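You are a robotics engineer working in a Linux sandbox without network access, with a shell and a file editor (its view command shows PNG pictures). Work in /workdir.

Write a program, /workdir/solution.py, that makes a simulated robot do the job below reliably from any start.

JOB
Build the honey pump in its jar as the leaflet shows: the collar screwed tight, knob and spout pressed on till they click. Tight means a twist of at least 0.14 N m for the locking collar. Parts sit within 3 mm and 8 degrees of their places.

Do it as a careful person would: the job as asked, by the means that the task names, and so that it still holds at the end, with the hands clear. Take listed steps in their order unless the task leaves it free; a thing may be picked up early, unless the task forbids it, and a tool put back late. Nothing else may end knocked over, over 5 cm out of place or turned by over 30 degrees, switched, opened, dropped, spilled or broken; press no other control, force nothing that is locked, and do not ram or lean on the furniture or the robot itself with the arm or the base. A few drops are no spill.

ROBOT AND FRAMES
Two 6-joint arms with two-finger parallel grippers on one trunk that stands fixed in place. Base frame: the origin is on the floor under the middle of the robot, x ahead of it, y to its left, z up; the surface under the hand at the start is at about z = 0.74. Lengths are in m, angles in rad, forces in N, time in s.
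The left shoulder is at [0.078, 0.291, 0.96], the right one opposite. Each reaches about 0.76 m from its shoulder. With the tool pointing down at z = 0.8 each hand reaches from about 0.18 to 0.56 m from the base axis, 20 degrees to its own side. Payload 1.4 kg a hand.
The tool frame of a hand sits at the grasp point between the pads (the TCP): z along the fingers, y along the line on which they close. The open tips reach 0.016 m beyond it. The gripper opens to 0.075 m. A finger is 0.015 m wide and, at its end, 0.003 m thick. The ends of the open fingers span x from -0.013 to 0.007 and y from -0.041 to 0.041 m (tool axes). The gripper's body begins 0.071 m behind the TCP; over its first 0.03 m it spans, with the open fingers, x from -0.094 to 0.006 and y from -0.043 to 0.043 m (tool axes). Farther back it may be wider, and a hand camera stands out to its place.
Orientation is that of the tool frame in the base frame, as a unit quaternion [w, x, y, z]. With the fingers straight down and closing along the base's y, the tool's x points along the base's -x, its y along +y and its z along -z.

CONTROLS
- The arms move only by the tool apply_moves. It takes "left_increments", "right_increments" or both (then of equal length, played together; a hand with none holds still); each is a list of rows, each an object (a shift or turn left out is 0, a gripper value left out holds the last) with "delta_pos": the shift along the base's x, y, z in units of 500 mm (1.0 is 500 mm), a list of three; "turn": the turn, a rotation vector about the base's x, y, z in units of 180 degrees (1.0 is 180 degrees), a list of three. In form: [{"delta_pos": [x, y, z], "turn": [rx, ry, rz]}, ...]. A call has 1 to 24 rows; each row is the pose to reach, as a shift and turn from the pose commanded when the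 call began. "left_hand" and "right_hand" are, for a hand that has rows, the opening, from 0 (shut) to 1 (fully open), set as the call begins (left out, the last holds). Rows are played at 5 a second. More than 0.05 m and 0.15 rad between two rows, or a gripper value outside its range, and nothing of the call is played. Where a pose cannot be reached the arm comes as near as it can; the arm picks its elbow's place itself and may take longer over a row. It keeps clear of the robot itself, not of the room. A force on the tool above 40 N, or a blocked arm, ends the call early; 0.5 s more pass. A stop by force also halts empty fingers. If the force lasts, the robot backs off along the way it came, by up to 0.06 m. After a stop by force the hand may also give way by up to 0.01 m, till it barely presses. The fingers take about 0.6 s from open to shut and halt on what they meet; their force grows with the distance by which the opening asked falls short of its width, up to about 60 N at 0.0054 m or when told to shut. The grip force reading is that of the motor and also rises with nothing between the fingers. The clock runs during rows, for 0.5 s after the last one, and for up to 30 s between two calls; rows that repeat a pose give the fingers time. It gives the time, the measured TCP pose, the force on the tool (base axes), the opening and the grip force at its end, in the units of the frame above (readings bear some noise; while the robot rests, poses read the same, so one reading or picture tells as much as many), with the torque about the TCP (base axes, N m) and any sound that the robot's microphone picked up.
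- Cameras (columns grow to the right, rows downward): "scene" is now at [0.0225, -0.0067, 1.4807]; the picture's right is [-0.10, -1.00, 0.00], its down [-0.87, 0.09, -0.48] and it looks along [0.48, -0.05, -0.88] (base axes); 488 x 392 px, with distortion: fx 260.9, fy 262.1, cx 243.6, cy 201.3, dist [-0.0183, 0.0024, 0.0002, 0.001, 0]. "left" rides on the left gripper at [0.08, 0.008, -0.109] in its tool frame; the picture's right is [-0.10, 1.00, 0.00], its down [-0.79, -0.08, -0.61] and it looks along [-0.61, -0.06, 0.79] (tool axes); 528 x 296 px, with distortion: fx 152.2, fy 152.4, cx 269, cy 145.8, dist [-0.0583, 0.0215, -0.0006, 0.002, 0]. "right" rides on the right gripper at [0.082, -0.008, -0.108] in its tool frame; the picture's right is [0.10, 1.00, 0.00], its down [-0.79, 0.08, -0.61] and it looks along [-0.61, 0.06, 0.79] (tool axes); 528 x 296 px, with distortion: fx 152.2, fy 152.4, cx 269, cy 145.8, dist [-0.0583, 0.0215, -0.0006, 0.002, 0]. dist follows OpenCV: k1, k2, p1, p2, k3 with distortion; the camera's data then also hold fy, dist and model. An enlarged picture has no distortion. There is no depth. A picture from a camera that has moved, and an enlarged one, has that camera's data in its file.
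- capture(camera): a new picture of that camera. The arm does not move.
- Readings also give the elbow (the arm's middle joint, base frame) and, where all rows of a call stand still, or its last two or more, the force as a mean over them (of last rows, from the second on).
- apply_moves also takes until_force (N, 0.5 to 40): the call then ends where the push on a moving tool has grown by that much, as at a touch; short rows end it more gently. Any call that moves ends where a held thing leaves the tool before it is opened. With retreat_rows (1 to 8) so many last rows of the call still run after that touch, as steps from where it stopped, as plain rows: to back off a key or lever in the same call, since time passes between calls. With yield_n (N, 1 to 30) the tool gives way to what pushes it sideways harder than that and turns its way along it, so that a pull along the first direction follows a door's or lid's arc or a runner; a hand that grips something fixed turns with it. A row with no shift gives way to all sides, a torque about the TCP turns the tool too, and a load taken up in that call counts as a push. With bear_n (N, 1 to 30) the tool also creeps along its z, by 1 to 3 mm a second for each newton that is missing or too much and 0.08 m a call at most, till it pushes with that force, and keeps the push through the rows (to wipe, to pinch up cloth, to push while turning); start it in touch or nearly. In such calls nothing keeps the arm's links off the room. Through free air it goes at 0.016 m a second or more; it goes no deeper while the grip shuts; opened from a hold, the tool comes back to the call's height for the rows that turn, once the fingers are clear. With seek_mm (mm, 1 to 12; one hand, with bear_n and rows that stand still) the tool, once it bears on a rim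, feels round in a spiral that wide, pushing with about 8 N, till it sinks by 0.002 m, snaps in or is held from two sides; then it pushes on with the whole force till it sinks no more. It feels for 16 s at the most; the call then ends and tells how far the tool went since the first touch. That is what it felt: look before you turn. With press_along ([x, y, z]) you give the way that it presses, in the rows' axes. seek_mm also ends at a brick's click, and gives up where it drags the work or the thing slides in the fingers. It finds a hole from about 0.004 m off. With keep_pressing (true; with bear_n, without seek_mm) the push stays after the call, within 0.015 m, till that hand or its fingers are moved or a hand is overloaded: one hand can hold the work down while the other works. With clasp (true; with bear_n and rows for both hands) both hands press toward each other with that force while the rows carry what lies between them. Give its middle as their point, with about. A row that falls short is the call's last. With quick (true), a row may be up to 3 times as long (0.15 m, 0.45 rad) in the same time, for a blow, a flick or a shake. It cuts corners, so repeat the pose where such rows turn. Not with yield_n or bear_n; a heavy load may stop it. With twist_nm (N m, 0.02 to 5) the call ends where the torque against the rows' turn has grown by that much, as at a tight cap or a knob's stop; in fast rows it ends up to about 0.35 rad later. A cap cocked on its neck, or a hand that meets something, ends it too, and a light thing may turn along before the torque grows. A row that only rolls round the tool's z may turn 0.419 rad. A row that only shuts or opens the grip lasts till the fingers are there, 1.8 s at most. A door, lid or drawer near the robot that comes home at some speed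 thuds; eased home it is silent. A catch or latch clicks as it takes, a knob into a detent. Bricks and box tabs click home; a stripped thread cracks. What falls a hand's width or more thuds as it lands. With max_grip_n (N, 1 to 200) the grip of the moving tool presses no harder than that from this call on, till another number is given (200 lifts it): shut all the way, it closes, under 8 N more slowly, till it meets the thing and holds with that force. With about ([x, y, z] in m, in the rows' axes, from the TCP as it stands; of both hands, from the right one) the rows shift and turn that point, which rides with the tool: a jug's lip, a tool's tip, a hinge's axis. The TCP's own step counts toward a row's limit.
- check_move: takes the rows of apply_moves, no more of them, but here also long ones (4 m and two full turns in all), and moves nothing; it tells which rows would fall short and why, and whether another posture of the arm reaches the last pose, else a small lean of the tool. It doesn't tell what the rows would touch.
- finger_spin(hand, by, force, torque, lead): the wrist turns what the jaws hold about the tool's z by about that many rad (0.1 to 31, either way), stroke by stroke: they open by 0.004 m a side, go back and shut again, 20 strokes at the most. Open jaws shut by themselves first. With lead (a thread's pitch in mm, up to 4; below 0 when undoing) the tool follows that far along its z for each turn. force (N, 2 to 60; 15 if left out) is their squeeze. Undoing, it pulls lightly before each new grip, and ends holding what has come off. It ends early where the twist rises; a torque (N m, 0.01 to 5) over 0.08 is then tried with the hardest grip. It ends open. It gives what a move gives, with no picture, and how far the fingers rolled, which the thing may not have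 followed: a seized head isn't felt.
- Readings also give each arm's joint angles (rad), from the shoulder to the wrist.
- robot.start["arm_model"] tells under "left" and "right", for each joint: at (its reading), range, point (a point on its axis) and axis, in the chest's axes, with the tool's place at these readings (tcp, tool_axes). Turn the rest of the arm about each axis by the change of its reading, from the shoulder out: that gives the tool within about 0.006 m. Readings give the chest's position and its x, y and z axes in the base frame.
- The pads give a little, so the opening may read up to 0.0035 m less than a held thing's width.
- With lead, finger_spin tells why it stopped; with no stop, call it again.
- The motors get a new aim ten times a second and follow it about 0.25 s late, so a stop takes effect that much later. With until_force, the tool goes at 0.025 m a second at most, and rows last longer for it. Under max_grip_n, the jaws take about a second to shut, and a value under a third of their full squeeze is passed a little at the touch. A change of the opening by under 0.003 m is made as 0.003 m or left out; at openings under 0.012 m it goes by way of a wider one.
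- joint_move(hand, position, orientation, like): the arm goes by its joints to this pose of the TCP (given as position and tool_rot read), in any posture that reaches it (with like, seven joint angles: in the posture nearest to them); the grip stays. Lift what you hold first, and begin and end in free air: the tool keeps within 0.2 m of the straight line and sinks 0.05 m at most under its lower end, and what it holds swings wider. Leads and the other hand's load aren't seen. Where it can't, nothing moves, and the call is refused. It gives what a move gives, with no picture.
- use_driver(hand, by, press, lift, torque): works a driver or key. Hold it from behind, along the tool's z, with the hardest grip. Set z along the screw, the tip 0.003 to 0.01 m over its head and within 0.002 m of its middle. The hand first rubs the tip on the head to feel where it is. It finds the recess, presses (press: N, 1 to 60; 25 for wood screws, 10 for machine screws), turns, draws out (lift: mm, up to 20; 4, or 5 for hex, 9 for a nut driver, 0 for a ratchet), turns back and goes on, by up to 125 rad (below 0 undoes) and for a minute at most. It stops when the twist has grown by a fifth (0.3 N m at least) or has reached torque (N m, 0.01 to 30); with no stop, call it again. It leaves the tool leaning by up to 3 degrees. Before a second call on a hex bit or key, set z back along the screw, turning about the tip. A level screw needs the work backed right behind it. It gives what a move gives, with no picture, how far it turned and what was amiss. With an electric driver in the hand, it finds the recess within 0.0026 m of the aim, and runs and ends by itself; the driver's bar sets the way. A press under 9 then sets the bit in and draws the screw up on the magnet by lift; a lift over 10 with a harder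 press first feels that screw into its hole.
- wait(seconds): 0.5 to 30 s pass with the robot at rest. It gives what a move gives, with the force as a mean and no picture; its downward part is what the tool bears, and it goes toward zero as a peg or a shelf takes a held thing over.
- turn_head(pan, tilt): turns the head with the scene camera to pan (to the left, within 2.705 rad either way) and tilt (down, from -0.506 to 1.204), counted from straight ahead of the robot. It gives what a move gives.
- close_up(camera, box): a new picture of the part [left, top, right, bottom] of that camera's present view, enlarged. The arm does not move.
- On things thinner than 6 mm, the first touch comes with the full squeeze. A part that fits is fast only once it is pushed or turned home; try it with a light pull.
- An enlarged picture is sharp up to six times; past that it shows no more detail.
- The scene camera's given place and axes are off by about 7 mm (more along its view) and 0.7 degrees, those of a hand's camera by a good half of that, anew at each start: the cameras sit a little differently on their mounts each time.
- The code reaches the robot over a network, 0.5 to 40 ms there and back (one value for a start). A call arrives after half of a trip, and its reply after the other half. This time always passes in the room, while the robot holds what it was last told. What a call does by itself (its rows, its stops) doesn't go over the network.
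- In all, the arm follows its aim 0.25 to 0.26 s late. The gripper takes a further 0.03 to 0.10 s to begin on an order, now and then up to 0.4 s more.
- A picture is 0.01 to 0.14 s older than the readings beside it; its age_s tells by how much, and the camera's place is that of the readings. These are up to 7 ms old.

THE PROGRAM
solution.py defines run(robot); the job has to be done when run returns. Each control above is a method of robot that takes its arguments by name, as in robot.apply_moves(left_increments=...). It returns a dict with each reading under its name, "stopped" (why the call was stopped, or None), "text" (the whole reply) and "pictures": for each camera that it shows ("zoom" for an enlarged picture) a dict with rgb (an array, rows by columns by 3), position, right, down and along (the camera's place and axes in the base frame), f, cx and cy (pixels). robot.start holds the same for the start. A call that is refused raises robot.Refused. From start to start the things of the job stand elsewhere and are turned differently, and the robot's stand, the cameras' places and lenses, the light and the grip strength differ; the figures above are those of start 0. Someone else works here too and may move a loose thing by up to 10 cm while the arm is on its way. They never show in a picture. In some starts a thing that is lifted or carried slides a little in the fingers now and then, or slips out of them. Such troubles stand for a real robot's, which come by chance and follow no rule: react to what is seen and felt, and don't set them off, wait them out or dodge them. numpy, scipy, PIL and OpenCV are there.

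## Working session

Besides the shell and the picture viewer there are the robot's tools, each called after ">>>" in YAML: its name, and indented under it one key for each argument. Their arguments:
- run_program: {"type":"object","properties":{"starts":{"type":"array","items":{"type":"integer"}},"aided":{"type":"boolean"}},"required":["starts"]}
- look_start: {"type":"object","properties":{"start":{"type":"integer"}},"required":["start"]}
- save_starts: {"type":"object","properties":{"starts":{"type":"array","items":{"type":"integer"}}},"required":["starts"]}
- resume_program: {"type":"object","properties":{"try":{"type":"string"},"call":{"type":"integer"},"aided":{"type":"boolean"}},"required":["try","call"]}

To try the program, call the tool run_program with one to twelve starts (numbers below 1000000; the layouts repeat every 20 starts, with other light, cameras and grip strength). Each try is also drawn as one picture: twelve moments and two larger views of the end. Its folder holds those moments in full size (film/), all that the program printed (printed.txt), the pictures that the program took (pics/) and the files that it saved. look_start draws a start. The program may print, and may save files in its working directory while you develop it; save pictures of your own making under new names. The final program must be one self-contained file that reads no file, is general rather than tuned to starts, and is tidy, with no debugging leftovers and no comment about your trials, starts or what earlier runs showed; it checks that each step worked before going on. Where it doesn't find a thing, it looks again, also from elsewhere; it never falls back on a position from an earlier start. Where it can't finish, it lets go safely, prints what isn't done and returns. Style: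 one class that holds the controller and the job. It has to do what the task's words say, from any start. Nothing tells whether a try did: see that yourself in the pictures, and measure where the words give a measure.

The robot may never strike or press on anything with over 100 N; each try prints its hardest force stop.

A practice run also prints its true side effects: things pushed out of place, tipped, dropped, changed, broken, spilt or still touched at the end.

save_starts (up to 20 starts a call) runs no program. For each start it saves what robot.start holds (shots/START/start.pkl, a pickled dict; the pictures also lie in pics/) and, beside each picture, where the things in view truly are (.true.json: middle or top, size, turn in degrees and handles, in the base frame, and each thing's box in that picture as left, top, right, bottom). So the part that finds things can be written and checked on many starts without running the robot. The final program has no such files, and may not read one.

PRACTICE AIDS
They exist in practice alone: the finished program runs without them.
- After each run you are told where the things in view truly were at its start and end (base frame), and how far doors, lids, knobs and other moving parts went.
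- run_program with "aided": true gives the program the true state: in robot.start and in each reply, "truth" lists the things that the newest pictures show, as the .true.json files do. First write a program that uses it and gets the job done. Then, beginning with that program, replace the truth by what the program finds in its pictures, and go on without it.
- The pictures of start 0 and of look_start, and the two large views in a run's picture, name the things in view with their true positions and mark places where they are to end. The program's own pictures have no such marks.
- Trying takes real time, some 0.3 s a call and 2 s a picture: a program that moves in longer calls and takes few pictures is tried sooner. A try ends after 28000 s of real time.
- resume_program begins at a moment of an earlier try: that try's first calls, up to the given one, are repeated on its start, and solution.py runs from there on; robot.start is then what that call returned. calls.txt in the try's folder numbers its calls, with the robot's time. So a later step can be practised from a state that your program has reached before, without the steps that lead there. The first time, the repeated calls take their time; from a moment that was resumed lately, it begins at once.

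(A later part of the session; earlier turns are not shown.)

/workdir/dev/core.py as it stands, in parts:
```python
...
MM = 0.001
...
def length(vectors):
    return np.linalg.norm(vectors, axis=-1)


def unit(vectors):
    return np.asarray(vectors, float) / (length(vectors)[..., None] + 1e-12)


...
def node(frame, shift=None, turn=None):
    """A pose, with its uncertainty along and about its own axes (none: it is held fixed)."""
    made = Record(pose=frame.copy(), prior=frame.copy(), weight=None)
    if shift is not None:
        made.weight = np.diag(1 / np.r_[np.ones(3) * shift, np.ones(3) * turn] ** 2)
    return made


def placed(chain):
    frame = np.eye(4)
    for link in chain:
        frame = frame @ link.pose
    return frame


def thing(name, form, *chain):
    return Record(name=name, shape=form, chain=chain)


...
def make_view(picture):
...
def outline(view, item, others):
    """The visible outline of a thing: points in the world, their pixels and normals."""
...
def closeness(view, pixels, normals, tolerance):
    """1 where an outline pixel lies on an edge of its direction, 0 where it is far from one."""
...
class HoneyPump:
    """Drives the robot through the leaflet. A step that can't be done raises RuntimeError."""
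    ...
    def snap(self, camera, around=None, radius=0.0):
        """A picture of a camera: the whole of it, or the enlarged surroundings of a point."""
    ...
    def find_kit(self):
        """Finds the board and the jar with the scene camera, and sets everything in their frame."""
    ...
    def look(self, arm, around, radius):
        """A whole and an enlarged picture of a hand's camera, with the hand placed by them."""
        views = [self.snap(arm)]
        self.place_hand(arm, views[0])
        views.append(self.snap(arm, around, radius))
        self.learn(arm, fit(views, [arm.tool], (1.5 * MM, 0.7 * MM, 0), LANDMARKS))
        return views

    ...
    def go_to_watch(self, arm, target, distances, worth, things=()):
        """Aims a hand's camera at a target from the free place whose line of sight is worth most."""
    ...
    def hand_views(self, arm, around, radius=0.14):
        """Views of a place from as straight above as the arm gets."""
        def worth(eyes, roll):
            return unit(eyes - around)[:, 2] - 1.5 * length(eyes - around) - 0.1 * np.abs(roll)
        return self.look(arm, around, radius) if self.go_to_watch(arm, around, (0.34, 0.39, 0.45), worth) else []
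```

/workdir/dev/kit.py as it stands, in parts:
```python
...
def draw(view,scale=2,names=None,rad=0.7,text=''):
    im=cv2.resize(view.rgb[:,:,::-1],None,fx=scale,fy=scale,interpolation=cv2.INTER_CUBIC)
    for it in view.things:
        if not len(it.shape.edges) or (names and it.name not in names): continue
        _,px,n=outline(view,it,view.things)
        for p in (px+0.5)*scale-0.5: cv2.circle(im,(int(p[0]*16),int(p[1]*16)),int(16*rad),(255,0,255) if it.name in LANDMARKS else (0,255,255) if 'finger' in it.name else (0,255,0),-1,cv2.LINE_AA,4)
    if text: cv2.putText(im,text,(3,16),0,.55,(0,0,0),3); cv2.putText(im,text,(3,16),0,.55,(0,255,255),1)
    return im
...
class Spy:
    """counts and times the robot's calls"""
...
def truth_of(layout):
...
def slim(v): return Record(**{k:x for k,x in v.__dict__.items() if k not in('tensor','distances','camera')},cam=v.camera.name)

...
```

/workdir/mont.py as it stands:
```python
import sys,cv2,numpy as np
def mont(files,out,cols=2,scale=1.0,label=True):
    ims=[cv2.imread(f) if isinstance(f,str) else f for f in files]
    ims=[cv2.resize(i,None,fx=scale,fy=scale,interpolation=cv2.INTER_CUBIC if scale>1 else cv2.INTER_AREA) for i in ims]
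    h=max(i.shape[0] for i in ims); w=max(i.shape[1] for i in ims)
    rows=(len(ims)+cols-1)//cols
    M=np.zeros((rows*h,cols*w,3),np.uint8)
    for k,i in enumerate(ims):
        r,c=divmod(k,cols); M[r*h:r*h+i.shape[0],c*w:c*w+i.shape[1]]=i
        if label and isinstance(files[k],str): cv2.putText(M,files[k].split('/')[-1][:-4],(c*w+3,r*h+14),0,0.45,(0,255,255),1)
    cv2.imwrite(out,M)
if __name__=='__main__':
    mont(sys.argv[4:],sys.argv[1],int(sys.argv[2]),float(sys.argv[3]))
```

>>> run_program:
  starts: [10,11,12,13,14,55,16,57,18,19]

```text
start 10: the program ran to its end; ended at 21 s after 27 calls; force stops 0; side effects: none; picture: runs/019_start10/film.png
truly, at the start (base frame, m): pump body middle [0.523, 0.098, 0.81], turned 105.0 degrees; valve ball middle [0.39, 0.07, 0.768], turned -90.0 degrees; valve ball middle [0.39, -0.02, 0.768], turned -90.0 degrees; pump spring middle [0.442, 0.123, 0.781], turned -158.0 degrees; pump plunger middle [0.587, 0.013, 0.796], turned -60.0 degrees; jar lid middle [0.636, -0.23, 0.766], turned -88.0 degrees; portion ring middle [0.48, -0.299, 0.759], turned -29.0 degrees; locking collar middle [0.328, -0.27, 0.761], turned -160.0 degrees; pump knob middle [0.545, -0.263, 0.766], turned -163.0 degrees; pump spout middle [0.396, -0.389, 0.766], turned 77.0 degrees; green staff t-shirt middle [0.5, -0.555, 0.784], its own corners (two of the hem, then the upper outer ends) [[0.404, -0.573, 0.742], [0.515, -0.539, 0.741], [0.406, -0.653, 0.749], [0.424, -0.493, 0.741]], the middle of its top edge [0.606, -0.585, 0.746], 12% lying open
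truly, at the end (base frame, m): pump body middle [0.523, 0.098, 0.81], turned 105.0 degrees; valve ball middle [0.39, 0.07, 0.768], turned -90.0 degrees; valve ball middle [0.39, -0.02, 0.768], turned -90.0 degrees; pump spring middle [0.442, 0.123, 0.781], turned -158.0 degrees; pump plunger middle [0.587, 0.013, 0.796], turned -60.0 degrees; jar lid middle [0.636, -0.23, 0.766], turned -88.0 degrees; portion ring middle [0.48, -0.299, 0.759], turned -29.0 degrees; locking collar middle [0.328, -0.27, 0.761], turned -160.0 degrees; pump knob middle [0.545, -0.263, 0.766], turned -163.0 degrees; pump spout middle [0.396, -0.389, 0.766], turned 77.0 degrees; green staff t-shirt middle [0.5, -0.555, 0.784], its own corners (two of the hem, then the upper outer ends) [[0.404, -0.573, 0.742], [0.515, -0.539, 0.741], [0.406, -0.653, 0.749], [0.424, -0.493, 0.741]], the middle of its top edge [0.606, -0.585, 0.746], 12% lying open
kit 0.75 [ 0.5252 -0.1377  0.7454]
left 0.77 corr [ -2.  -10.7   5.8   3.6   0.3   1. ]
left 0.55 corr [ 1.3 -1.3 -0.6 -0.1 -0.1  0. ]
right 0.52 corr [-5.9  2.6  5.3 -3.7 -1.2 -4.4]
right 0.53 corr [-5.   2.9  0.3  0.3 -0.3  0. ]

start 11: the program ran to its end; ended at 22 s after 27 calls; force stops 0; side effects: none; picture: runs/019_start11/film.png
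truly, at the start (base frame, m): pump body middle [0.544, 0.114, 0.81], turned -2.0 degrees; valve ball middle [0.34, 0.07, 0.768], turned -90.0 degrees; valve ball middle [0.34, -0.02, 0.768], turned -90.0 degrees; pump spring middle [0.283, -0.029, 0.767], turned -85.0 degrees; pump plunger middle [0.462, -0.002, 0.796], turned 91.0 degrees; jar lid middle [0.5, -0.31, 0.768], turned -90.0 degrees; portion ring middle [0.276, -0.202, 0.745], turned 88.0 degrees; locking collar middle [0.379, -0.417, 0.762], turned 108.0 degrees; pump knob middle [0.28, -0.134, 0.759], turned -152.0 degrees; pump spout middle [0.391, -0.115, 0.766], turned -155.0 degrees; honey jar middle [0.465, -0.135, 0.799], turned -90.0 degrees; pump board middle [0.435, -0.135, 0.77], turned -90.0 degrees
truly, at the end (base frame, m): pump body middle [0.544, 0.114, 0.81], turned -2.0 degrees; valve ball middle [0.34, 0.07, 0.768], turned -90.0 degrees; valve ball middle [0.34, -0.02, 0.768], turned -90.0 degrees; pump spring middle [0.283, -0.029, 0.767], turned -85.0 degrees; pump plunger middle [0.462, -0.002, 0.796], turned 91.0 degrees; jar lid middle [0.5, -0.31, 0.768], turned -90.0 degrees; portion ring middle [0.276, -0.202, 0.745], turned 88.0 degrees; locking collar middle [0.379, -0.417, 0.762], turned 108.0 degrees; pump knob middle [0.28, -0.134, 0.759], turned -152.0 degrees; pump spout middle [0.391, -0.115, 0.766], turned -155.0 degrees; green staff t-shirt middle [0.45, -0.555, 0.784], its own corners (two of the hem, then the upper outer ends) [[0.354, -0.573, 0.742], [0.465, -0.539, 0.741], [0.356, -0.653, 0.749], [0.374, -0.493, 0.741]], the middle of its top edge [0.556, -0.585, 0.746], 12% lying open
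kit 0.77 [ 0.4746 -0.1287  0.7602]
left 0.73 corr [-7.9 -2.2 -8.7 -0.2  0.2  2.7]
left 0.48 corr [-3.8 -2.1  0.5 -0.6 -0.8  0.1]
right 0.55 corr [ 4.9 10.5 -6.  -0.4 -0.6  2.5]
right 0.77 corr [5.1 0.8 1.2 0.2 0.2 0.1]

start 12: the program ran to its end; ended at 30 s after 29 calls; force stops 0; side effects: none; picture: runs/019_start12/film.png
truly, at the start (base frame, m): pump body middle [0.614, 0.206, 0.81], turned 62.0 degrees; valve ball middle [0.39, 0.17, 0.768], turned -90.0 degrees; valve ball middle [0.39, 0.08, 0.768], turned -90.0 degrees; pump spring middle [0.53, 0.178, 0.781], turned -1.0 degrees; pump plunger middle [0.487, 0.202, 0.796], turned 0.0 degrees; jar lid middle [0.585, -0.2, 0.768], turned 93.0 degrees; portion ring middle [0.417, -0.325, 0.745], turned -124.0 degrees; locking collar middle [0.328, -0.127, 0.761], turned -162.0 degrees; pump knob middle [0.497, -0.289, 0.766], turned -74.0 degrees; pump spout middle [0.324, -0.257, 0.759], turned -151.0 degrees; honey jar middle [0.515, -0.035, 0.799], turned -90.0 degrees; pump board middle [0.485, -0.035, 0.77], turned -90.0 degrees; green staff t-shirt middle [0.5, -0.455, 0.784], its own corners (two of the hem, then the upper outer ends) [[0.404, -0.473, 0.742], [0.515, -0.439, 0.741], [0.406, -0.553, 0.749], [0.424, -0.393, 0.741]], the middle of its top edge [0.606, -0.485, 0.746], 12% lying open
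truly, at the end (base frame, m): pump body middle [0.614, 0.206, 0.81], turned 62.0 degrees; valve ball middle [0.39, 0.17, 0.768], turned -90.0 degrees; valve ball middle [0.39, 0.08, 0.768], turned -90.0 degrees; pump spring middle [0.53, 0.178, 0.781], turned -1.0 degrees; pump plunger middle [0.487, 0.202, 0.796], turned 0.0 degrees; jar lid middle [0.585, -0.2, 0.768], turned 93.0 degrees; portion ring middle [0.417, -0.325, 0.745], turned -124.0 degrees; locking collar middle [0.328, -0.127, 0.761], turned -162.0 degrees; pump knob middle [0.497, -0.289, 0.766], turned -74.0 degrees; pump spout middle [0.324, -0.257, 0.759], turned -151.0 degrees; green staff t-shirt middle [0.5, -0.455, 0.784], its own corners (two of the hem, then the upper outer ends) [[0.404, -0.473, 0.742], [0.515, -0.439, 0.741], [0.406, -0.553, 0.749], [0.424, -0.393, 0.741]], the middle of its top edge [0.606, -0.485, 0.746], 12% lying open
kit 0.73 [ 0.5226 -0.0298  0.7526]
left 0.77 corr [-6.6  1.2 -0.1 -0.7 -0.2  2.9]
left 0.54 corr [-4.9 -0.8  0.7 -0.8 -1.  -0.2]
right 0.72 corr [ 0.6  8.1  2.3  0.6 -1.1 -1.3]
right 0.66 corr [ 4.8 -1.6 -6.3 -0.7  0.7 -0.1]

start 13: the program ran to its end; ended at 30 s after 29 calls; force stops 0; side effects: none; picture: runs/019_start13/film.png
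truly, at the start (base frame, m): pump body middle [0.696, 0.119, 0.759], turned 126.0 degrees; valve ball middle [0.39, 0.02, 0.768], turned -90.0 degrees; valve ball middle [0.39, -0.07, 0.768], turned -90.0 degrees; pump spring middle [0.498, -0.05, 0.781], turned 58.0 degrees; pump plunger middle [0.421, 0.057, 0.796], turned 142.0 degrees; jar lid middle [0.585, -0.374, 0.768], turned 179.0 degrees; portion ring middle [0.483, -0.464, 0.752], turned -63.0 degrees; locking collar middle [0.451, -0.338, 0.767], turned -125.0 degrees; pump knob middle [0.329, -0.128, 0.759], turned -45.0 degrees; pump spout middle [0.328, -0.207, 0.754], turned -173.0 degrees; honey jar middle [0.515, -0.185, 0.799], turned -90.0 degrees; pump board middle [0.485, -0.185, 0.77], turned -90.0 degrees
truly, at the end (base frame, m): pump body middle [0.696, 0.119, 0.759], turned 126.0 degrees; valve ball middle [0.39, -0.07, 0.768], turned -90.0 degrees; pump spring middle [0.498, -0.05, 0.781], turned 58.0 degrees; pump plunger middle [0.421, 0.057, 0.796], turned 142.0 degrees; jar lid middle [0.585, -0.374, 0.768], turned 179.0 degrees; portion ring middle [0.483, -0.464, 0.752], turned -63.0 degrees; locking collar middle [0.451, -0.338, 0.767], turned -125.0 degrees; pump knob middle [0.329, -0.128, 0.759], turned -45.0 degrees; pump spout middle [0.328, -0.207, 0.754], turned -173.0 degrees; green staff t-shirt middle [0.5, -0.605, 0.784], its own corners (two of the hem, then the upper outer ends) [[0.404, -0.623, 0.742], [0.515, -0.589, 0.741], [0.406, -0.703, 0.749], [0.424, -0.543, 0.741]], the middle of its top edge [0.606, -0.635, 0.746], 12% lying open
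kit 0.78 [ 0.5227 -0.185   0.7588]
left 0.79 corr [13.5 -7.2  4.   3.  -1.4  2. ]
left 0.68 corr [-1.1  0.1 -1.2 -0.2 -0.1  0.1]
right 0.54 corr [ 5.6  8.3 -5.7  0.8  2.3  1.8]
right 0.72 corr [ 2.7  2.2 -0.7  0.1 -0.5 -0. ]

start 14: the program ran to its end; ended at 21 s after 27 calls; force stops 0; side effects: none; picture: runs/019_start14/film.png
truly, at the start (base frame, m): pump body middle [0.647, 0.329, 0.81], turned -139.0 degrees; valve ball middle [0.44, 0.27, 0.768], turned -90.0 degrees; valve ball middle [0.44, 0.18, 0.768], turned -90.0 degrees; pump spring middle [0.414, 0.307, 0.781], turned -57.0 degrees; pump plunger middle [0.573, 0.183, 0.796], turned 18.0 degrees; jar lid middle [0.642, -0.11, 0.768], turned 166.0 degrees; portion ring middle [0.38, 0.155, 0.745], turned 117.0 degrees; locking collar middle [0.514, -0.221, 0.761], turned -12.0 degrees; pump knob middle [0.438, -0.252, 0.752], turned 171.0 degrees; pump spout middle [0.382, -0.058, 0.755], turned 180.0 degrees; green staff t-shirt middle [0.55, -0.355, 0.784], its own corners (two of the hem, then the upper outer ends) [[0.454, -0.373, 0.742], [0.565, -0.339, 0.741], [0.456, -0.453, 0.749], [0.474, -0.293, 0.741]], the middle of its top edge [0.656, -0.385, 0.746], 12% lying open; honey jar middle [0.565, 0.065, 0.799], turned -90.0 degrees; pump board middle [0.535, 0.065, 0.77], turned -90.0 degrees; folded green t-shirt middle [0.555, -0.694, 0.769], turned -89.0 degrees
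truly, at the end (base frame, m): pump body middle [0.647, 0.329, 0.81], turned -139.0 degrees; valve ball middle [0.44, 0.27, 0.768], turned -90.0 degrees; valve ball middle [0.44, 0.18, 0.768], turned -90.0 degrees; pump spring middle [0.414, 0.307, 0.781], turned -57.0 degrees; pump plunger middle [0.573, 0.183, 0.796], turned 18.0 degrees; jar lid middle [0.642, -0.11, 0.768], turned 166.0 degrees; portion ring middle [0.38, 0.155, 0.745], turned 117.0 degrees; locking collar middle [0.514, -0.221, 0.761], turned -12.0 degrees; pump knob middle [0.438, -0.252, 0.752], turned 171.0 degrees; pump spout middle [0.382, -0.058, 0.755], turned 180.0 degrees; green staff t-shirt middle [0.55, -0.355, 0.784], its own corners (two of the hem, then the upper outer ends) [[0.454, -0.373, 0.742], [0.565, -0.339, 0.741], [0.456, -0.453, 0.749], [0.474, -0.293, 0.741]], the middle of its top edge [0.656, -0.385, 0.746], 12% lying open; folded green t-shirt middle [0.555, -0.694, 0.769], turned -89.0 degrees
kit 0.77 [0.5706 0.0615 0.7579]
left 0.51 corr [ 6.  -5.5 -8.2  1.2  1.   0.9]
left 0.77 corr [-3.5 -1.9  2.9 -0.9  0.1 -0.2]
right 0.78 corr [ -3.2   3.1 -11.1  -2.4   2.    0.4]
right 0.62 corr [-0.1  0.4  0.6  0.2  0.1 -0.2]

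start 55: the program ran to its end; ended at 23 s after 27 calls; force stops 0; side effects: none; picture: runs/019_start55/film.png
truly, at the start (base frame, m): pump body middle [0.619, 0.184, 0.81], turned -91.0 degrees; valve ball middle [0.44, 0.22, 0.768], turned -90.0 degrees; valve ball middle [0.44, 0.13, 0.768], turned -90.0 degrees; pump spring middle [0.559, 0.273, 0.781], turned -29.0 degrees; pump plunger middle [0.384, 0.3, 0.782], turned 86.0 degrees; jar lid middle [0.658, -0.201, 0.768], turned -4.0 degrees; portion ring middle [0.386, 0.094, 0.752], turned -114.0 degrees; locking collar middle [0.379, 0.016, 0.761], turned -47.0 degrees; pump knob middle [0.494, -0.145, 0.766], turned -116.0 degrees; pump spout middle [0.435, -0.234, 0.765], turned -90.0 degrees; green staff t-shirt middle [0.55, -0.405, 0.784], its own corners (two of the hem, then the upper outer ends) [[0.454, -0.423, 0.742], [0.565, -0.389, 0.741], [0.456, -0.503, 0.749], [0.474, -0.343, 0.741]], the middle of its top edge [0.656, -0.435, 0.746], 12% lying open; honey jar middle [0.565, 0.015, 0.799], turned -90.0 degrees; pump board middle [0.535, 0.015, 0.77], turned -90.0 degrees
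truly, at the end (base frame, m): pump body middle [0.619, 0.184, 0.81], turned -91.0 degrees; valve ball middle [0.44, 0.22, 0.768], turned -90.0 degrees; valve ball middle [0.44, 0.13, 0.768], turned -90.0 degrees; pump spring middle [0.559, 0.273, 0.781], turned -29.0 degrees; pump plunger middle [0.384, 0.3, 0.782], turned 86.0 degrees; jar lid middle [0.658, -0.201, 0.768], turned -4.0 degrees; portion ring middle [0.386, 0.094, 0.752], turned -114.0 degrees; locking collar middle [0.379, 0.016, 0.761], turned -47.0 degrees; pump knob middle [0.494, -0.145, 0.766], turned -116.0 degrees; pump spout middle [0.435, -0.234, 0.765], turned -90.0 degrees; green staff t-shirt middle [0.55, -0.405, 0.784], its own corners (two of the hem, then the upper outer ends) [[0.454, -0.423, 0.742], [0.565, -0.389, 0.741], [0.456, -0.503, 0.749], [0.474, -0.343, 0.741]], the middle of its top edge [0.656, -0.435, 0.746], 12% lying open
kit 0.72 [0.5705 0.0043 0.7605]
left 0.62 corr [12.3 -3.8 -9.   1.4  1.1 -2.2]
left 0.72 corr [-0.1 -1.1  1.  -0.2  0.8 -0.4]
right 0.49 corr [ -8.8   6.4 -13.8  -2.1   1.2  -1.3]
right 0.54 corr [ 1.8  1.1  1.3 -0.  -0.5 -0.5]

start 16: the program ran to its end; ended at 30 s after 28 calls; force stops 0; side effects: none; picture: runs/019_start16/film.png
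truly, at the start (base frame, m): pump body middle [0.613, 0.13, 0.81], turned 167.0 degrees; valve ball middle [0.39, 0.07, 0.768], turned -90.0 degrees; valve ball middle [0.39, -0.02, 0.768], turned -90.0 degrees; pump spring middle [0.669, -0.027, 0.751], turned 100.0 degrees; pump plunger middle [0.592, 0.069, 0.796], turned 7.0 degrees; jar lid middle [0.555, -0.336, 0.768], turned 72.0 degrees; portion ring middle [0.391, -0.421, 0.751], turned 24.0 degrees; locking collar middle [0.349, -0.172, 0.767], turned -13.0 degrees; pump knob middle [0.434, -0.249, 0.766], turned -118.0 degrees; pump spout middle [0.35, -0.332, 0.758], turned 160.0 degrees; honey jar middle [0.515, -0.135, 0.799], turned -90.0 degrees; pump board middle [0.485, -0.135, 0.77], turned -90.0 degrees; green staff t-shirt middle [0.5, -0.555, 0.784], its own corners (two of the hem, then the upper outer ends) [[0.404, -0.573, 0.742], [0.515, -0.539, 0.741], [0.406, -0.653, 0.749], [0.424, -0.493, 0.741]], the middle of its top edge [0.606, -0.585, 0.746], 12% lying open
truly, at the end (base frame, m): pump body middle [0.613, 0.13, 0.81], turned 167.0 degrees; valve ball middle [0.39, 0.07, 0.768], turned -90.0 degrees; pump spring middle [0.669, -0.027, 0.751], turned 100.0 degrees; pump plunger middle [0.592, 0.069, 0.796], turned 7.0 degrees; jar lid middle [0.555, -0.336, 0.768], turned 72.0 degrees; portion ring middle [0.391, -0.421, 0.751], turned 24.0 degrees; locking collar middle [0.349, -0.172, 0.767], turned -13.0 degrees; pump knob middle [0.434, -0.249, 0.766], turned -118.0 degrees; pump spout middle [0.35, -0.332, 0.758], turned 160.0 degrees; green staff t-shirt middle [0.5, -0.555, 0.784], its own corners (two of the hem, then the upper outer ends) [[0.404, -0.573, 0.742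], [0.515, -0.539, 0.741], [0.406, -0.653, 0.749], [0.424, -0.493, 0.741]], the middle of its top edge [0.606, -0.585, 0.746], 12% lying open
kit 0.76 [ 0.5339 -0.1414  0.7511]
left 0.77 corr [  2.3 -16.1  -1.7   2.4   2.5   2.9]
left 0.77 corr [-2.  -1.2  0.8 -0.5 -0.6  0. ]
right 0.53 corr [-7.  24.9 -3.8 -0.7  1.9  4.9]
right 0.72 corr [-5.4  1.5 -4.8  0.8  0.3  0.2]

start 57: the program ran to its end; ended at 23 s after 27 calls; force stops 0; side effects: none; picture: runs/019_start57/film.png
truly, at the start (base frame, m): pump body middle [0.635, 0.134, 0.81], turned -19.0 degrees; valve ball middle [0.49, 0.12, 0.768], turned -90.0 degrees; valve ball middle [0.49, 0.03, 0.768], turned -90.0 degrees; pump spring middle [0.507, 0.088, 0.781], turned -6.0 degrees; pump plunger middle [0.431, 0.158, 0.782], turned -89.0 degrees; jar lid middle [0.68, -0.29, 0.768], turned 137.0 degrees; portion ring middle [0.502, -0.236, 0.759], turned 96.0 degrees; locking collar middle [0.715, -0.143, 0.767], turned -151.0 degrees; pump knob middle [0.472, -0.036, 0.766], turned -31.0 degrees; pump spout middle [0.41, -0.193, 0.75], turned 171.0 degrees; green staff t-shirt middle [0.6, -0.505, 0.784], its own corners (two of the hem, then the upper outer ends) [[0.504, -0.523, 0.742], [0.615, -0.489, 0.741], [0.506, -0.603, 0.749], [0.524, -0.443, 0.741]], the middle of its top edge [0.706, -0.535, 0.746], 12% lying open
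truly, at the end (base frame, m): pump body middle [0.635, 0.134, 0.81], turned -19.0 degrees; valve ball middle [0.49, 0.12, 0.768], turned -90.0 degrees; valve ball middle [0.49, 0.03, 0.768], turned -90.0 degrees; pump spring middle [0.507, 0.088, 0.781], turned -6.0 degrees; pump plunger middle [0.431, 0.158, 0.782], turned -89.0 degrees; jar lid middle [0.68, -0.29, 0.768], turned 137.0 degrees; portion ring middle [0.502, -0.236, 0.759], turned 96.0 degrees; locking collar middle [0.715, -0.143, 0.767], turned -151.0 degrees; pump knob middle [0.472, -0.036, 0.766], turned -31.0 degrees; pump spout middle [0.41, -0.193, 0.75], turned 171.0 degrees; green staff t-shirt middle [0.6, -0.505, 0.784], its own corners (two of the hem, then the upper outer ends) [[0.504, -0.523, 0.742], [0.615, -0.489, 0.741], [0.506, -0.603, 0.749], [0.524, -0.443, 0.741]], the middle of its top edge [0.706, -0.535, 0.746], 12% lying open
kit 0.76 [ 0.6231 -0.0803  0.7576]
left 0.55 corr [ 1.1 -3.7 -5.9  1.1 -0.1  2.3]
left 0.51 corr [-1.7 -3.2  1.6 -0.7 -0.4  0.7]
right 0.49 corr [  3.8  10.3 -11.7  -3.1   2.1   0.2]
right 0.62 corr [ 4.1 -1.2  0.3 -0.3  0.3 -0.1]

start 18: the program ran to its end; ended at 21 s after 27 calls; force stops 0; side effects: none; picture: runs/019_start18/film.png
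truly, at the start (base frame, m): pump body middle [0.649, 0.037, 0.805], turned -39.0 degrees; valve ball middle [0.39, 0.12, 0.768], turned -90.0 degrees; valve ball middle [0.39, 0.03, 0.768], turned -90.0 degrees; pump spring middle [0.445, 0.018, 0.781], turned 131.0 degrees; pump plunger middle [0.55, 0.165, 0.796], turned -133.0 degrees; jar lid middle [0.55, -0.26, 0.768], turned -90.0 degrees; portion ring middle [0.446, -0.368, 0.745], turned -30.0 degrees; locking collar middle [0.391, -0.191, 0.767], turned 175.0 degrees; pump knob middle [0.638, -0.233, 0.76], turned 26.0 degrees; pump spout middle [0.419, -0.245, 0.766], turned -77.0 degrees; green staff t-shirt middle [0.5, -0.505, 0.784], its own corners (two of the hem, then the upper outer ends) [[0.404, -0.523, 0.742], [0.515, -0.489, 0.741], [0.406, -0.603, 0.749], [0.424, -0.443, 0.741]], the middle of its top edge [0.606, -0.535, 0.746], 12% lying open; honey jar middle [0.515, -0.085, 0.799], turned -90.0 degrees; pump board middle [0.485, -0.085, 0.77], turned -90.0 degrees
truly, at the end (base frame, m): pump body middle [0.649, 0.037, 0.805], turned -39.0 degrees; valve ball middle [0.39, 0.12, 0.768], turned -90.0 degrees; valve ball middle [0.39, 0.03, 0.768], turned -90.0 degrees; pump spring middle [0.445, 0.018, 0.781], turned 131.0 degrees; pump plunger middle [0.55, 0.165, 0.796], turned -133.0 degrees; jar lid middle [0.55, -0.26, 0.768], turned -90.0 degrees; portion ring middle [0.446, -0.368, 0.745], turned -30.0 degrees; locking collar middle [0.391, -0.191, 0.767], turned 175.0 degrees; pump knob middle [0.638, -0.233, 0.76], turned 26.0 degrees; pump spout middle [0.419, -0.245, 0.766], turned -77.0 degrees; green staff t-shirt middle [0.5, -0.505, 0.784], its own corners (two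 of the hem, then the upper outer ends) [[0.404, -0.523, 0.742], [0.515, -0.489, 0.741], [0.406, -0.603, 0.749], [0.424, -0.443, 0.741]], the middle of its top edge [0.606, -0.535, 0.746], 12% lying open
kit 0.78 [ 0.5138 -0.0918  0.7491]
left 0.74 corr [ 0.7 -0.3  2.8 -0.1  1.6 -1.7]
left 0.62 corr [ 1.8 -2.1 -1.8 -0.   0.1 -0.1]
right 0.82 corr [ -9.8 -10.    2.6  -2.7  -1.3  -4.8]
right 0.54 corr [-4.9  5.1 -0.6  0.1 -0.9  0.3]

start 19: the program ran to its end; ended at 38 s after 31 calls; force stops 0; side effects: none; picture: runs/019_start19/film.png
truly, at the start (base frame, m): pump body middle [0.485, 0.168, 0.81], turned -36.0 degrees; valve ball middle [0.34, 0.22, 0.768], turned -90.0 degrees; valve ball middle [0.34, 0.13, 0.768], turned -90.0 degrees; pump spring middle [0.486, 0.272, 0.781], turned 169.0 degrees; pump plunger middle [0.429, 0.28, 0.796], turned 175.0 degrees; jar lid middle [0.573, -0.182, 0.768], turned 102.0 degrees; portion ring middle [0.266, 0.098, 0.745], turned 13.0 degrees; locking collar middle [0.445, -0.174, 0.767], turned -63.0 degrees; pump knob middle [0.286, -0.254, 0.76], turned -73.0 degrees; pump spout middle [0.319, 0.03, 0.757], turned 111.0 degrees; honey jar middle [0.465, 0.015, 0.799], turned -90.0 degrees; pump board middle [0.435, 0.015, 0.77], turned -90.0 degrees; green staff t-shirt middle [0.45, -0.405, 0.784], its own corners (two of the hem, then the upper outer ends) [[0.354, -0.423, 0.742], [0.465, -0.389, 0.741], [0.356, -0.503, 0.749], [0.374, -0.343, 0.741]], the middle of its top edge [0.556, -0.435, 0.746], 12% lying open
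truly, at the end (base frame, m): pump body middle [0.485, 0.168, 0.81], turned -36.0 degrees; valve ball middle [0.34, 0.22, 0.768], turned -90.0 degrees; valve ball middle [0.34, 0.13, 0.768], turned -90.0 degrees; pump spring middle [0.486, 0.272, 0.781], turned 169.0 degrees; pump plunger middle [0.429, 0.28, 0.796], turned 175.0 degrees; jar lid middle [0.573, -0.182, 0.768], turned 102.0 degrees; portion ring middle [0.266, 0.098, 0.745], turned 13.0 degrees; locking collar middle [0.445, -0.174, 0.767], turned -63.0 degrees; pump knob middle [0.286, -0.254, 0.76], turned -73.0 degrees; pump spout middle [0.319, 0.03, 0.757], turned 111.0 degrees; green staff t-shirt middle [0.45, -0.405, 0.784], its own corners (two of the hem, then the upper outer ends) [[0.354, -0.423, 0.742], [0.465, -0.389, 0.741], [0.356, -0.503, 0.749], [0.374, -0.343, 0.741]], the middle of its top edge [0.556, -0.435, 0.746], 12% lying open; folded green t-shirt middle [0.455, -0.744, 0.769], turned -89.0 degrees; folded green t-shirt middle [0.461, -0.752, 0.749], turned -91.0 degrees
kit 0.75 [0.4765 0.0233 0.7385]
left 0.78 corr [-18.4  -5.5   9.8   3.1  -0.7  -2. ]
left 0.67 corr [-1.5 -1.5 -6.1 -0.8  0.6 -0. ]
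right 0.77 corr [-5.9 14.1 10.9 -1.4  0.4  0.4]
right 0.72 corr [ 1.4  0.2 -1.2 -0.7  0.9 -0.3]
```

View /workdir/runs/019_start10/views.png

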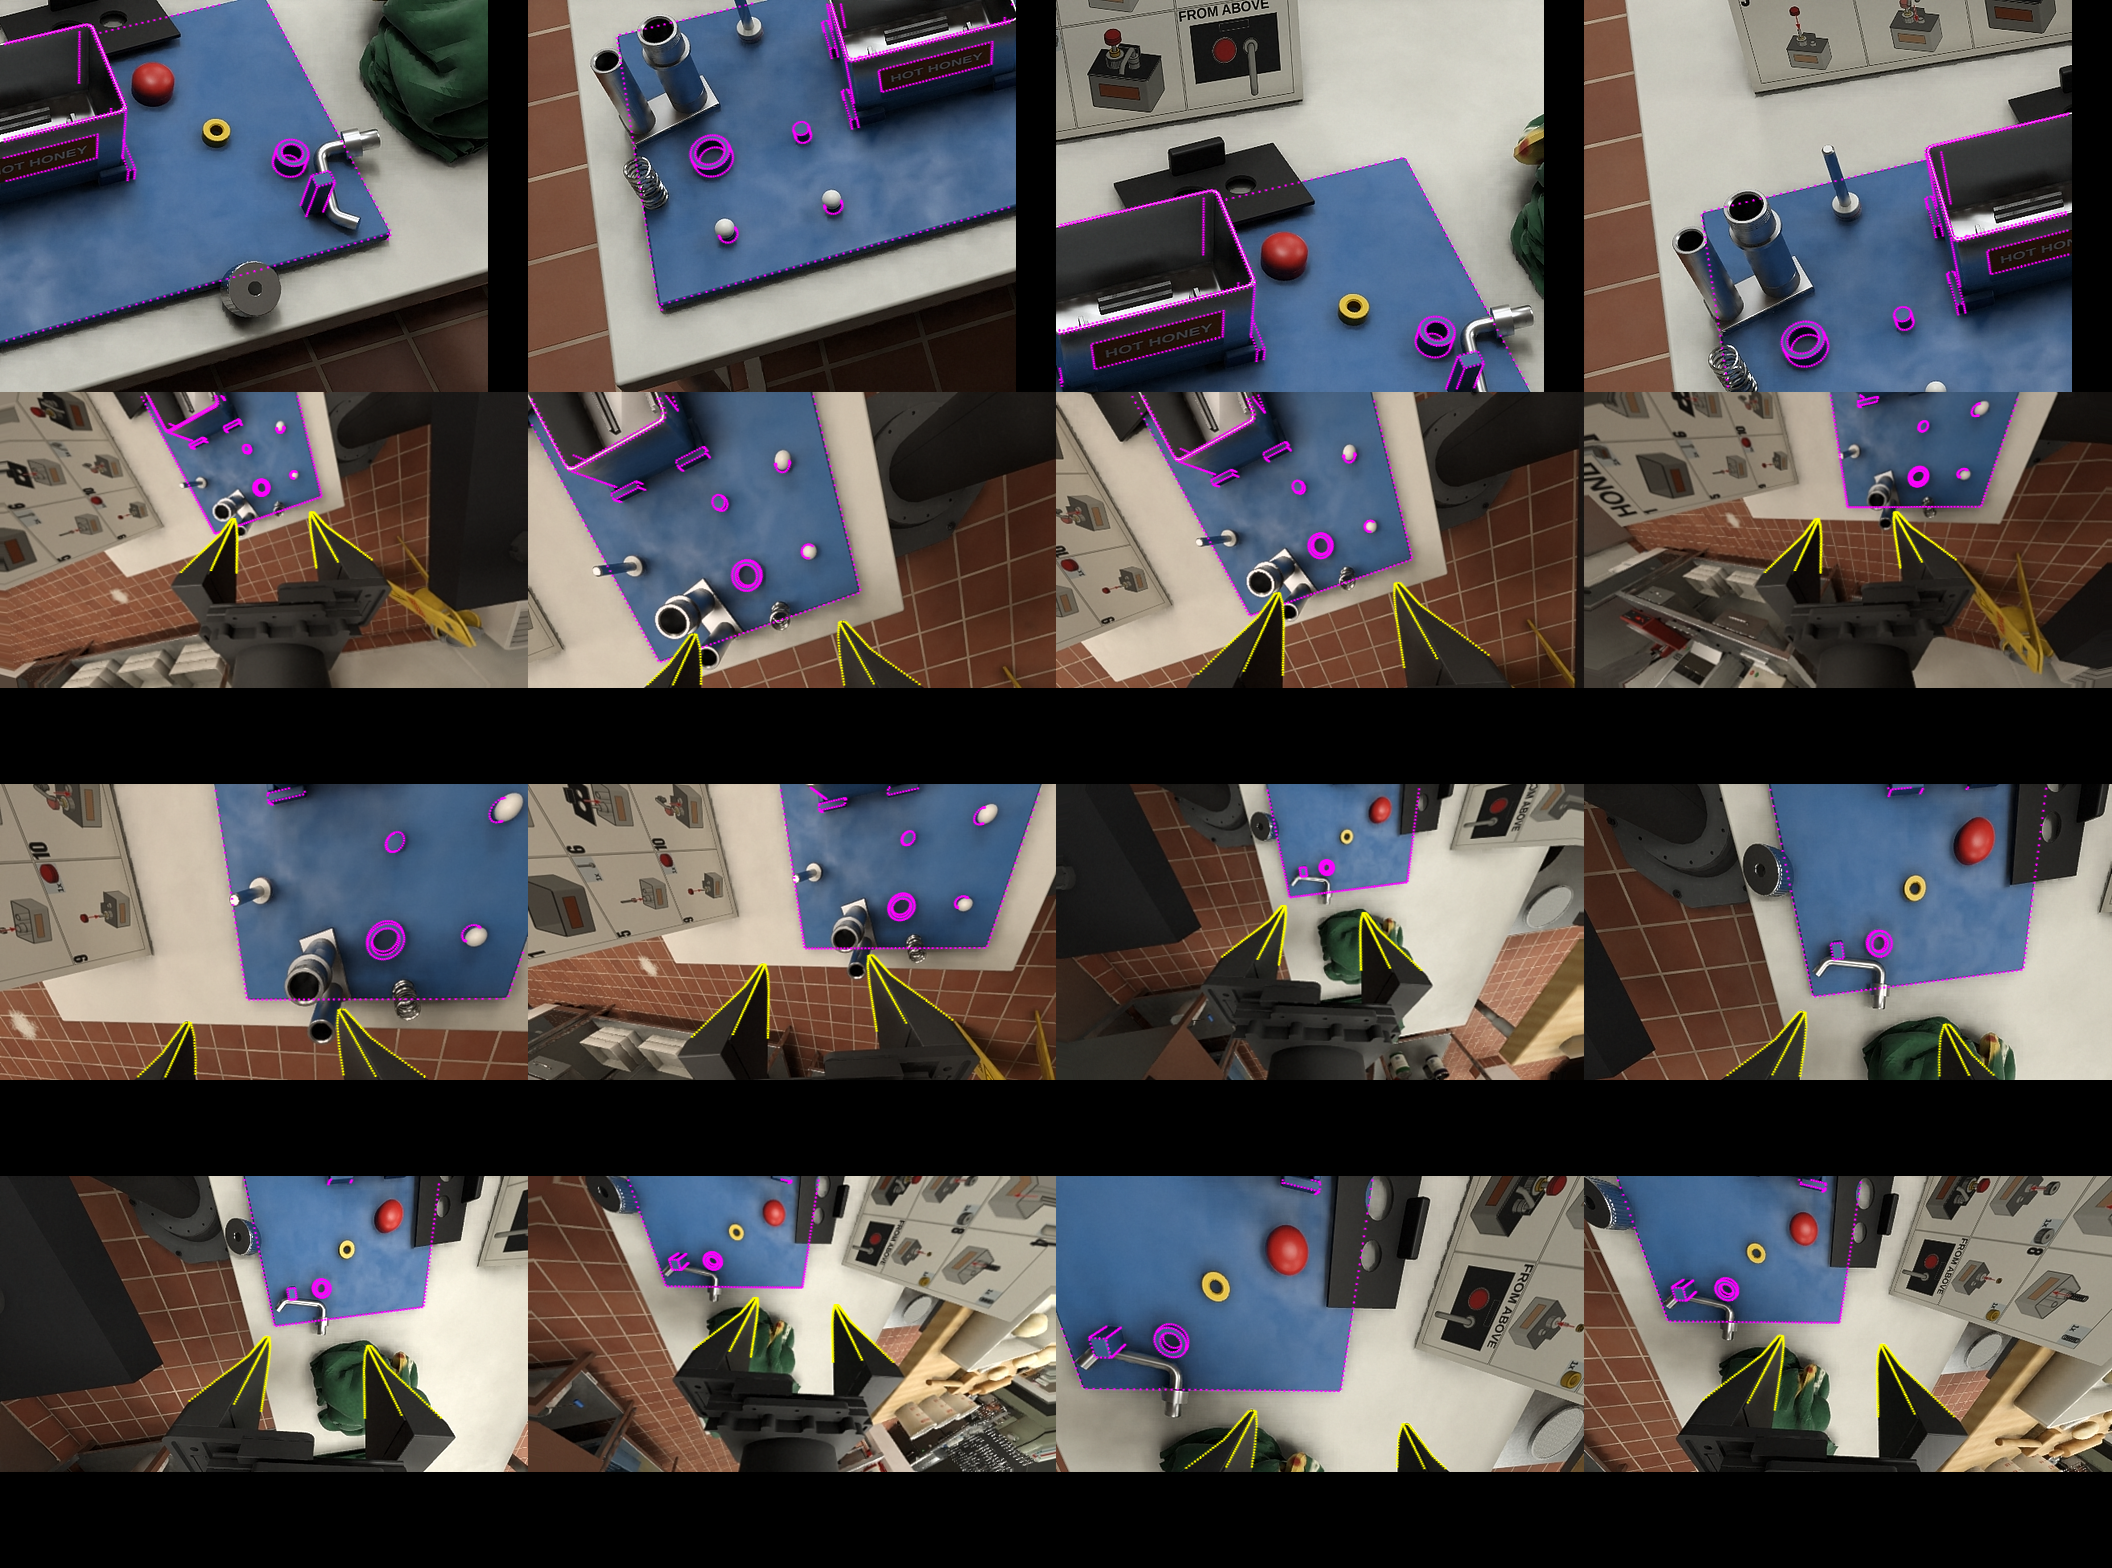

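```bash
cd /workdir && python3 - <<'E'
import sys; sys.path.insert(0,'dev')
from kit import *
T=truth_of(13)
for k in ('body','ring','spout','lid'): print(T[k])
E
```

```text
{'name': 'pump body', 'centre': [0.696, 0.119, 0.759], 'size': [0.082, 0.038, 0.112], 'yaw': 126.0, 'tilt': 90, 'foot_top_z': [0.739, 0.778]}
{'name': 'portion ring', 'centre': [0.483, -0.464, 0.752], 'size': [0.024, 0.023, 0.011], 'yaw': -63.0, 'tilt': 49, 'foot_top_z': [0.737, 0.767]}
{'name': 'pump spout', 'centre': [0.328, -0.207, 0.754], 'size': [0.025, 0.099, 0.06], 'yaw': -173.0, 'tilt': 112, 'foot_top_z': [0.731, 0.777], 'box': [268, 223, 296, 239]}
{'name': 'jar lid', 'centre': [0.585, -0.374, 0.768], 'size': [0.15, 0.096, 0.028], 'yaw': 179.0, 'tilt': 0, 'foot_top_z': [0.754, 0.782], 'box': [295, 161, 324, 181]}
```

```bash
cd /workdir && cp solution.py dev/survey_run.py && cat > solution.py <<'E'
import sys; sys.path.insert(0,'/workdir/dev')
from kit import *
def run(robot):
    spy=Spy(robot); J=HoneyPump(spy); J.find_kit(); arm=J.arms[0]; V=[]
    J.hand_views(arm,np.array([-.1,.16,.02]))
    tgt=np.array([.477-.565,.053+.085,.0275])
    for d in ((-1,0,.5),(-.3,1,.6),(-.5,.5,1.2)):
        if J.go_to_watch(arm,tgt,(.22,.26,.3),lambda e,r: 3*unit(e-tgt)@unit(d)-3*length(e-tgt)-.1*abs(r)):
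            V+=J.look(arm,tgt,.1)+[J.snap(arm,tgt,.035)]; print(placed(arm.chain)[:3,3])
    mont([draw(v,1.3,rad=.4) for v in V[2::3]],'views.png',2,1)
    pickle.dump([slim(v) for v in V],open('spring.pkl','wb'))
E
```

```text
(no output)
```

>>> run_program:
  starts: [1]

```text
start 1: the program ran to its end; ended at 17 s after 23 calls; force stops 0; side effects: none; picture: runs/020_start1/film.png
truly, at the start (base frame, m): pump body middle [0.669, 0.083, 0.81], turned 71.0 degrees; valve ball middle [0.44, 0.12, 0.768], turned -90.0 degrees; valve ball middle [0.44, 0.03, 0.768], turned -90.0 degrees; pump spring middle [0.477, 0.053, 0.781], turned 20.0 degrees; pump plunger middle [0.496, 0.197, 0.782], turned 69.0 degrees; jar lid middle [0.547, -0.312, 0.768], turned 93.0 degrees; portion ring middle [0.381, -0.305, 0.745], turned 59.0 degrees; locking collar middle [0.45, -0.331, 0.767], turned -20.0 degrees; pump knob middle [0.385, -0.04, 0.761], turned -153.0 degrees; pump spout middle [0.392, -0.21, 0.766], turned 19.0 degrees; honey jar middle [0.565, -0.085, 0.799], turned -90.0 degrees; pump board middle [0.535, -0.085, 0.77], turned -90.0 degrees
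truly, at the end (base frame, m): pump body middle [0.669, 0.083, 0.81], turned 71.0 degrees; valve ball middle [0.44, 0.12, 0.768], turned -90.0 degrees; valve ball middle [0.44, 0.03, 0.768], turned -90.0 degrees; pump spring middle [0.477, 0.053, 0.781], turned 20.0 degrees; pump plunger middle [0.496, 0.197, 0.782], turned 69.0 degrees; jar lid middle [0.547, -0.312, 0.768], turned 93.0 degrees; portion ring middle [0.381, -0.305, 0.745], turned 59.0 degrees; locking collar middle [0.45, -0.331, 0.767], turned -20.0 degrees; pump knob middle [0.385, -0.04, 0.761], turned -153.0 degrees; pump spout middle [0.392, -0.21, 0.766], turned 19.0 degrees; honey jar middle [0.565, -0.085, 0.799], turned -90.0 degrees; pump board middle [0.535, -0.085, 0.77], turned -90.0 degrees; green staff t-shirt middle [0.55, -0.505, 0.784], its own corners (two of the hem, then the upper outer ends) [[0.454, -0.523, 0.742], [0.565, -0.489, 0.741], [0.456, -0.603, 0.749], [0.474, -0.443, 0.741]], the middle of its top edge [0.656, -0.535, 0.746], 12% lying open; pump leaflet middle [0.852, -0.062, 0.873], turned -97.0 degrees
[-0.2562  0.1374  0.165 ]
[-0.1307  0.2965  0.1724]
[-0.1624  0.2179  0.2209]
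```

View /workdir/runs/020_start1/views.png

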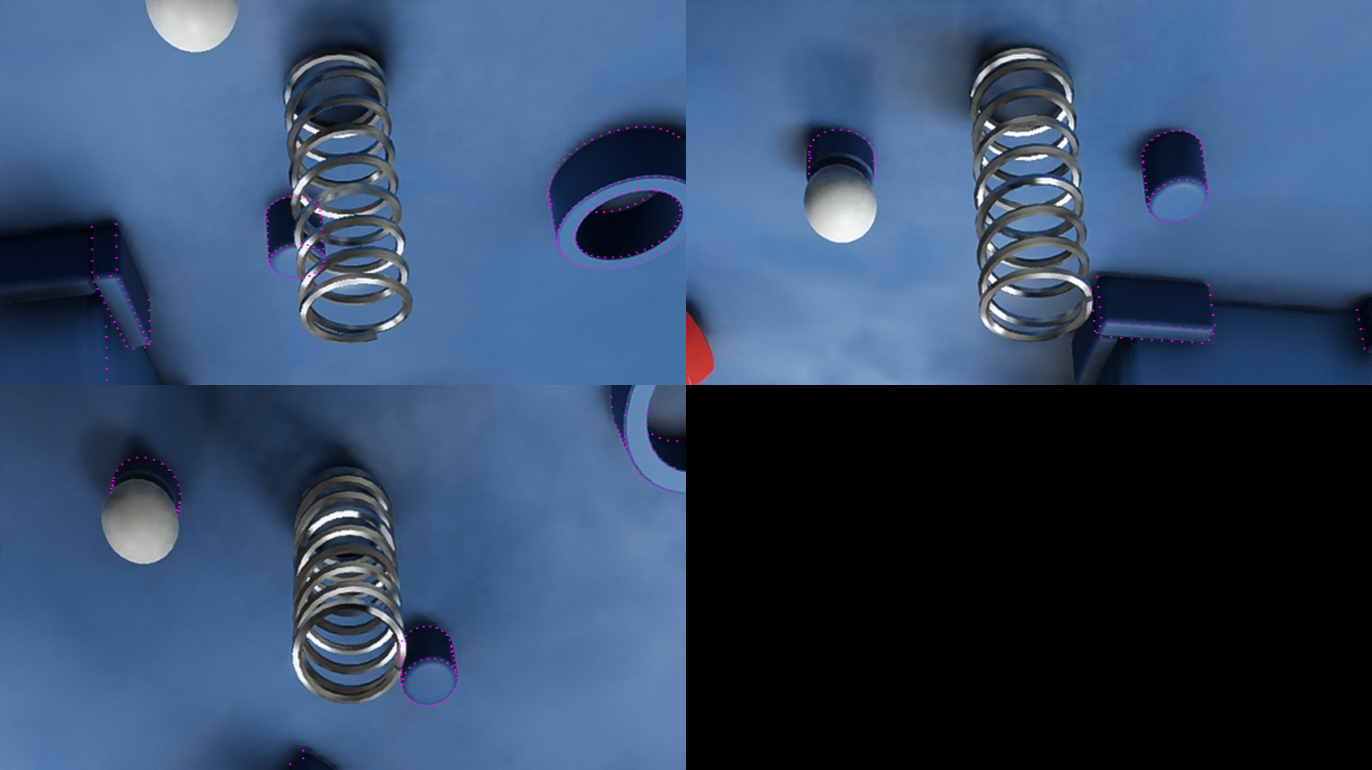

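```bash
cd /workdir && cat >> dev/kit.py <<'E'
def revive(v):
    """recompute the tensor of a slimmed view"""
    w=make_view(dict(rgb=v.rgb,f=v.focal[0],fy=v.focal[1],cx=v.centre[0]+.5,cy=v.centre[1]+.5,position=v.told[:3,3],right=v.told[:3,0],down=v.told[:3,1],along=v.told[:3,2]))
    v.tensor=w.tensor; v.camera=Record(name=v.cam); return v
E
cat > /tmp/sp.py <<'E'
import sys; sys.path.insert(0,'/workdir/dev')
from kit import *
from scipy.optimize import differential_evolution
V=[revive(v) for v in pickle.load(open('runs/020_start1/spring.pkl','rb'))][2::3]
def helix(p,hand):
    x,y,ph,n,flat,R,w,z0,z1=p
    t=np.linspace(0,n,260); z=np.interp(t,[0,flat,n-flat,n],[z0,z0,z1,z1])
    return np.c_[x+R*np.cos(hand*2*np.pi*t+ph),y+R*np.sin(hand*2*np.pi*t+ph),z]
def form(p,hand):
    P=helix(p,hand); return Record(edges=np.c_[P*MM,unit(np.gradient(P,axis=0)),np.full(len(P),p[6]*MM)],solids=[])
def cost(p,hand,tol):
    f=form(p,hand); s=0
    for v in V:
        _,px,n=outline(v,thing('s',f,node(np.eye(4))),[]); s+=closeness(v,px,n,tol).mean()
    return -s/3
for hand in 1,-1:
    r=differential_evolution(cost,[(-90,-86),(136,140),(0,6.28),(7.4,10.1),(0,1.2),(9.6,10.6),(.6,1),(.3,2),(52,55)],args=(hand,2.),popsize=14,maxiter=130,seed=1,polish=False,tol=1e-4)
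    print(hand,r.fun,r.x)
    for v in V: v.things=[thing('s',form(r.x,hand),node(np.eye(4)))]
    mont([draw(v,2.5,rad=.9)[:,400:950] for v in V],f'/tmp/o{hand}.png',3,1)
E
time python3 /tmp/sp.py
```

```text
1 -0.7512679100036621 [-88.3707 138.0664   4.9582   9.5209   1.0658  10.0668   0.9238   1.3467  54.1549]
-1 -0.6436833739280701 [-88.0822 138.157    3.6538   8.1202   1.159   10.164    0.605    1.9812  54.6305]
real	0m27.673s
user	0m27.811s
sys	0m0.056s
```

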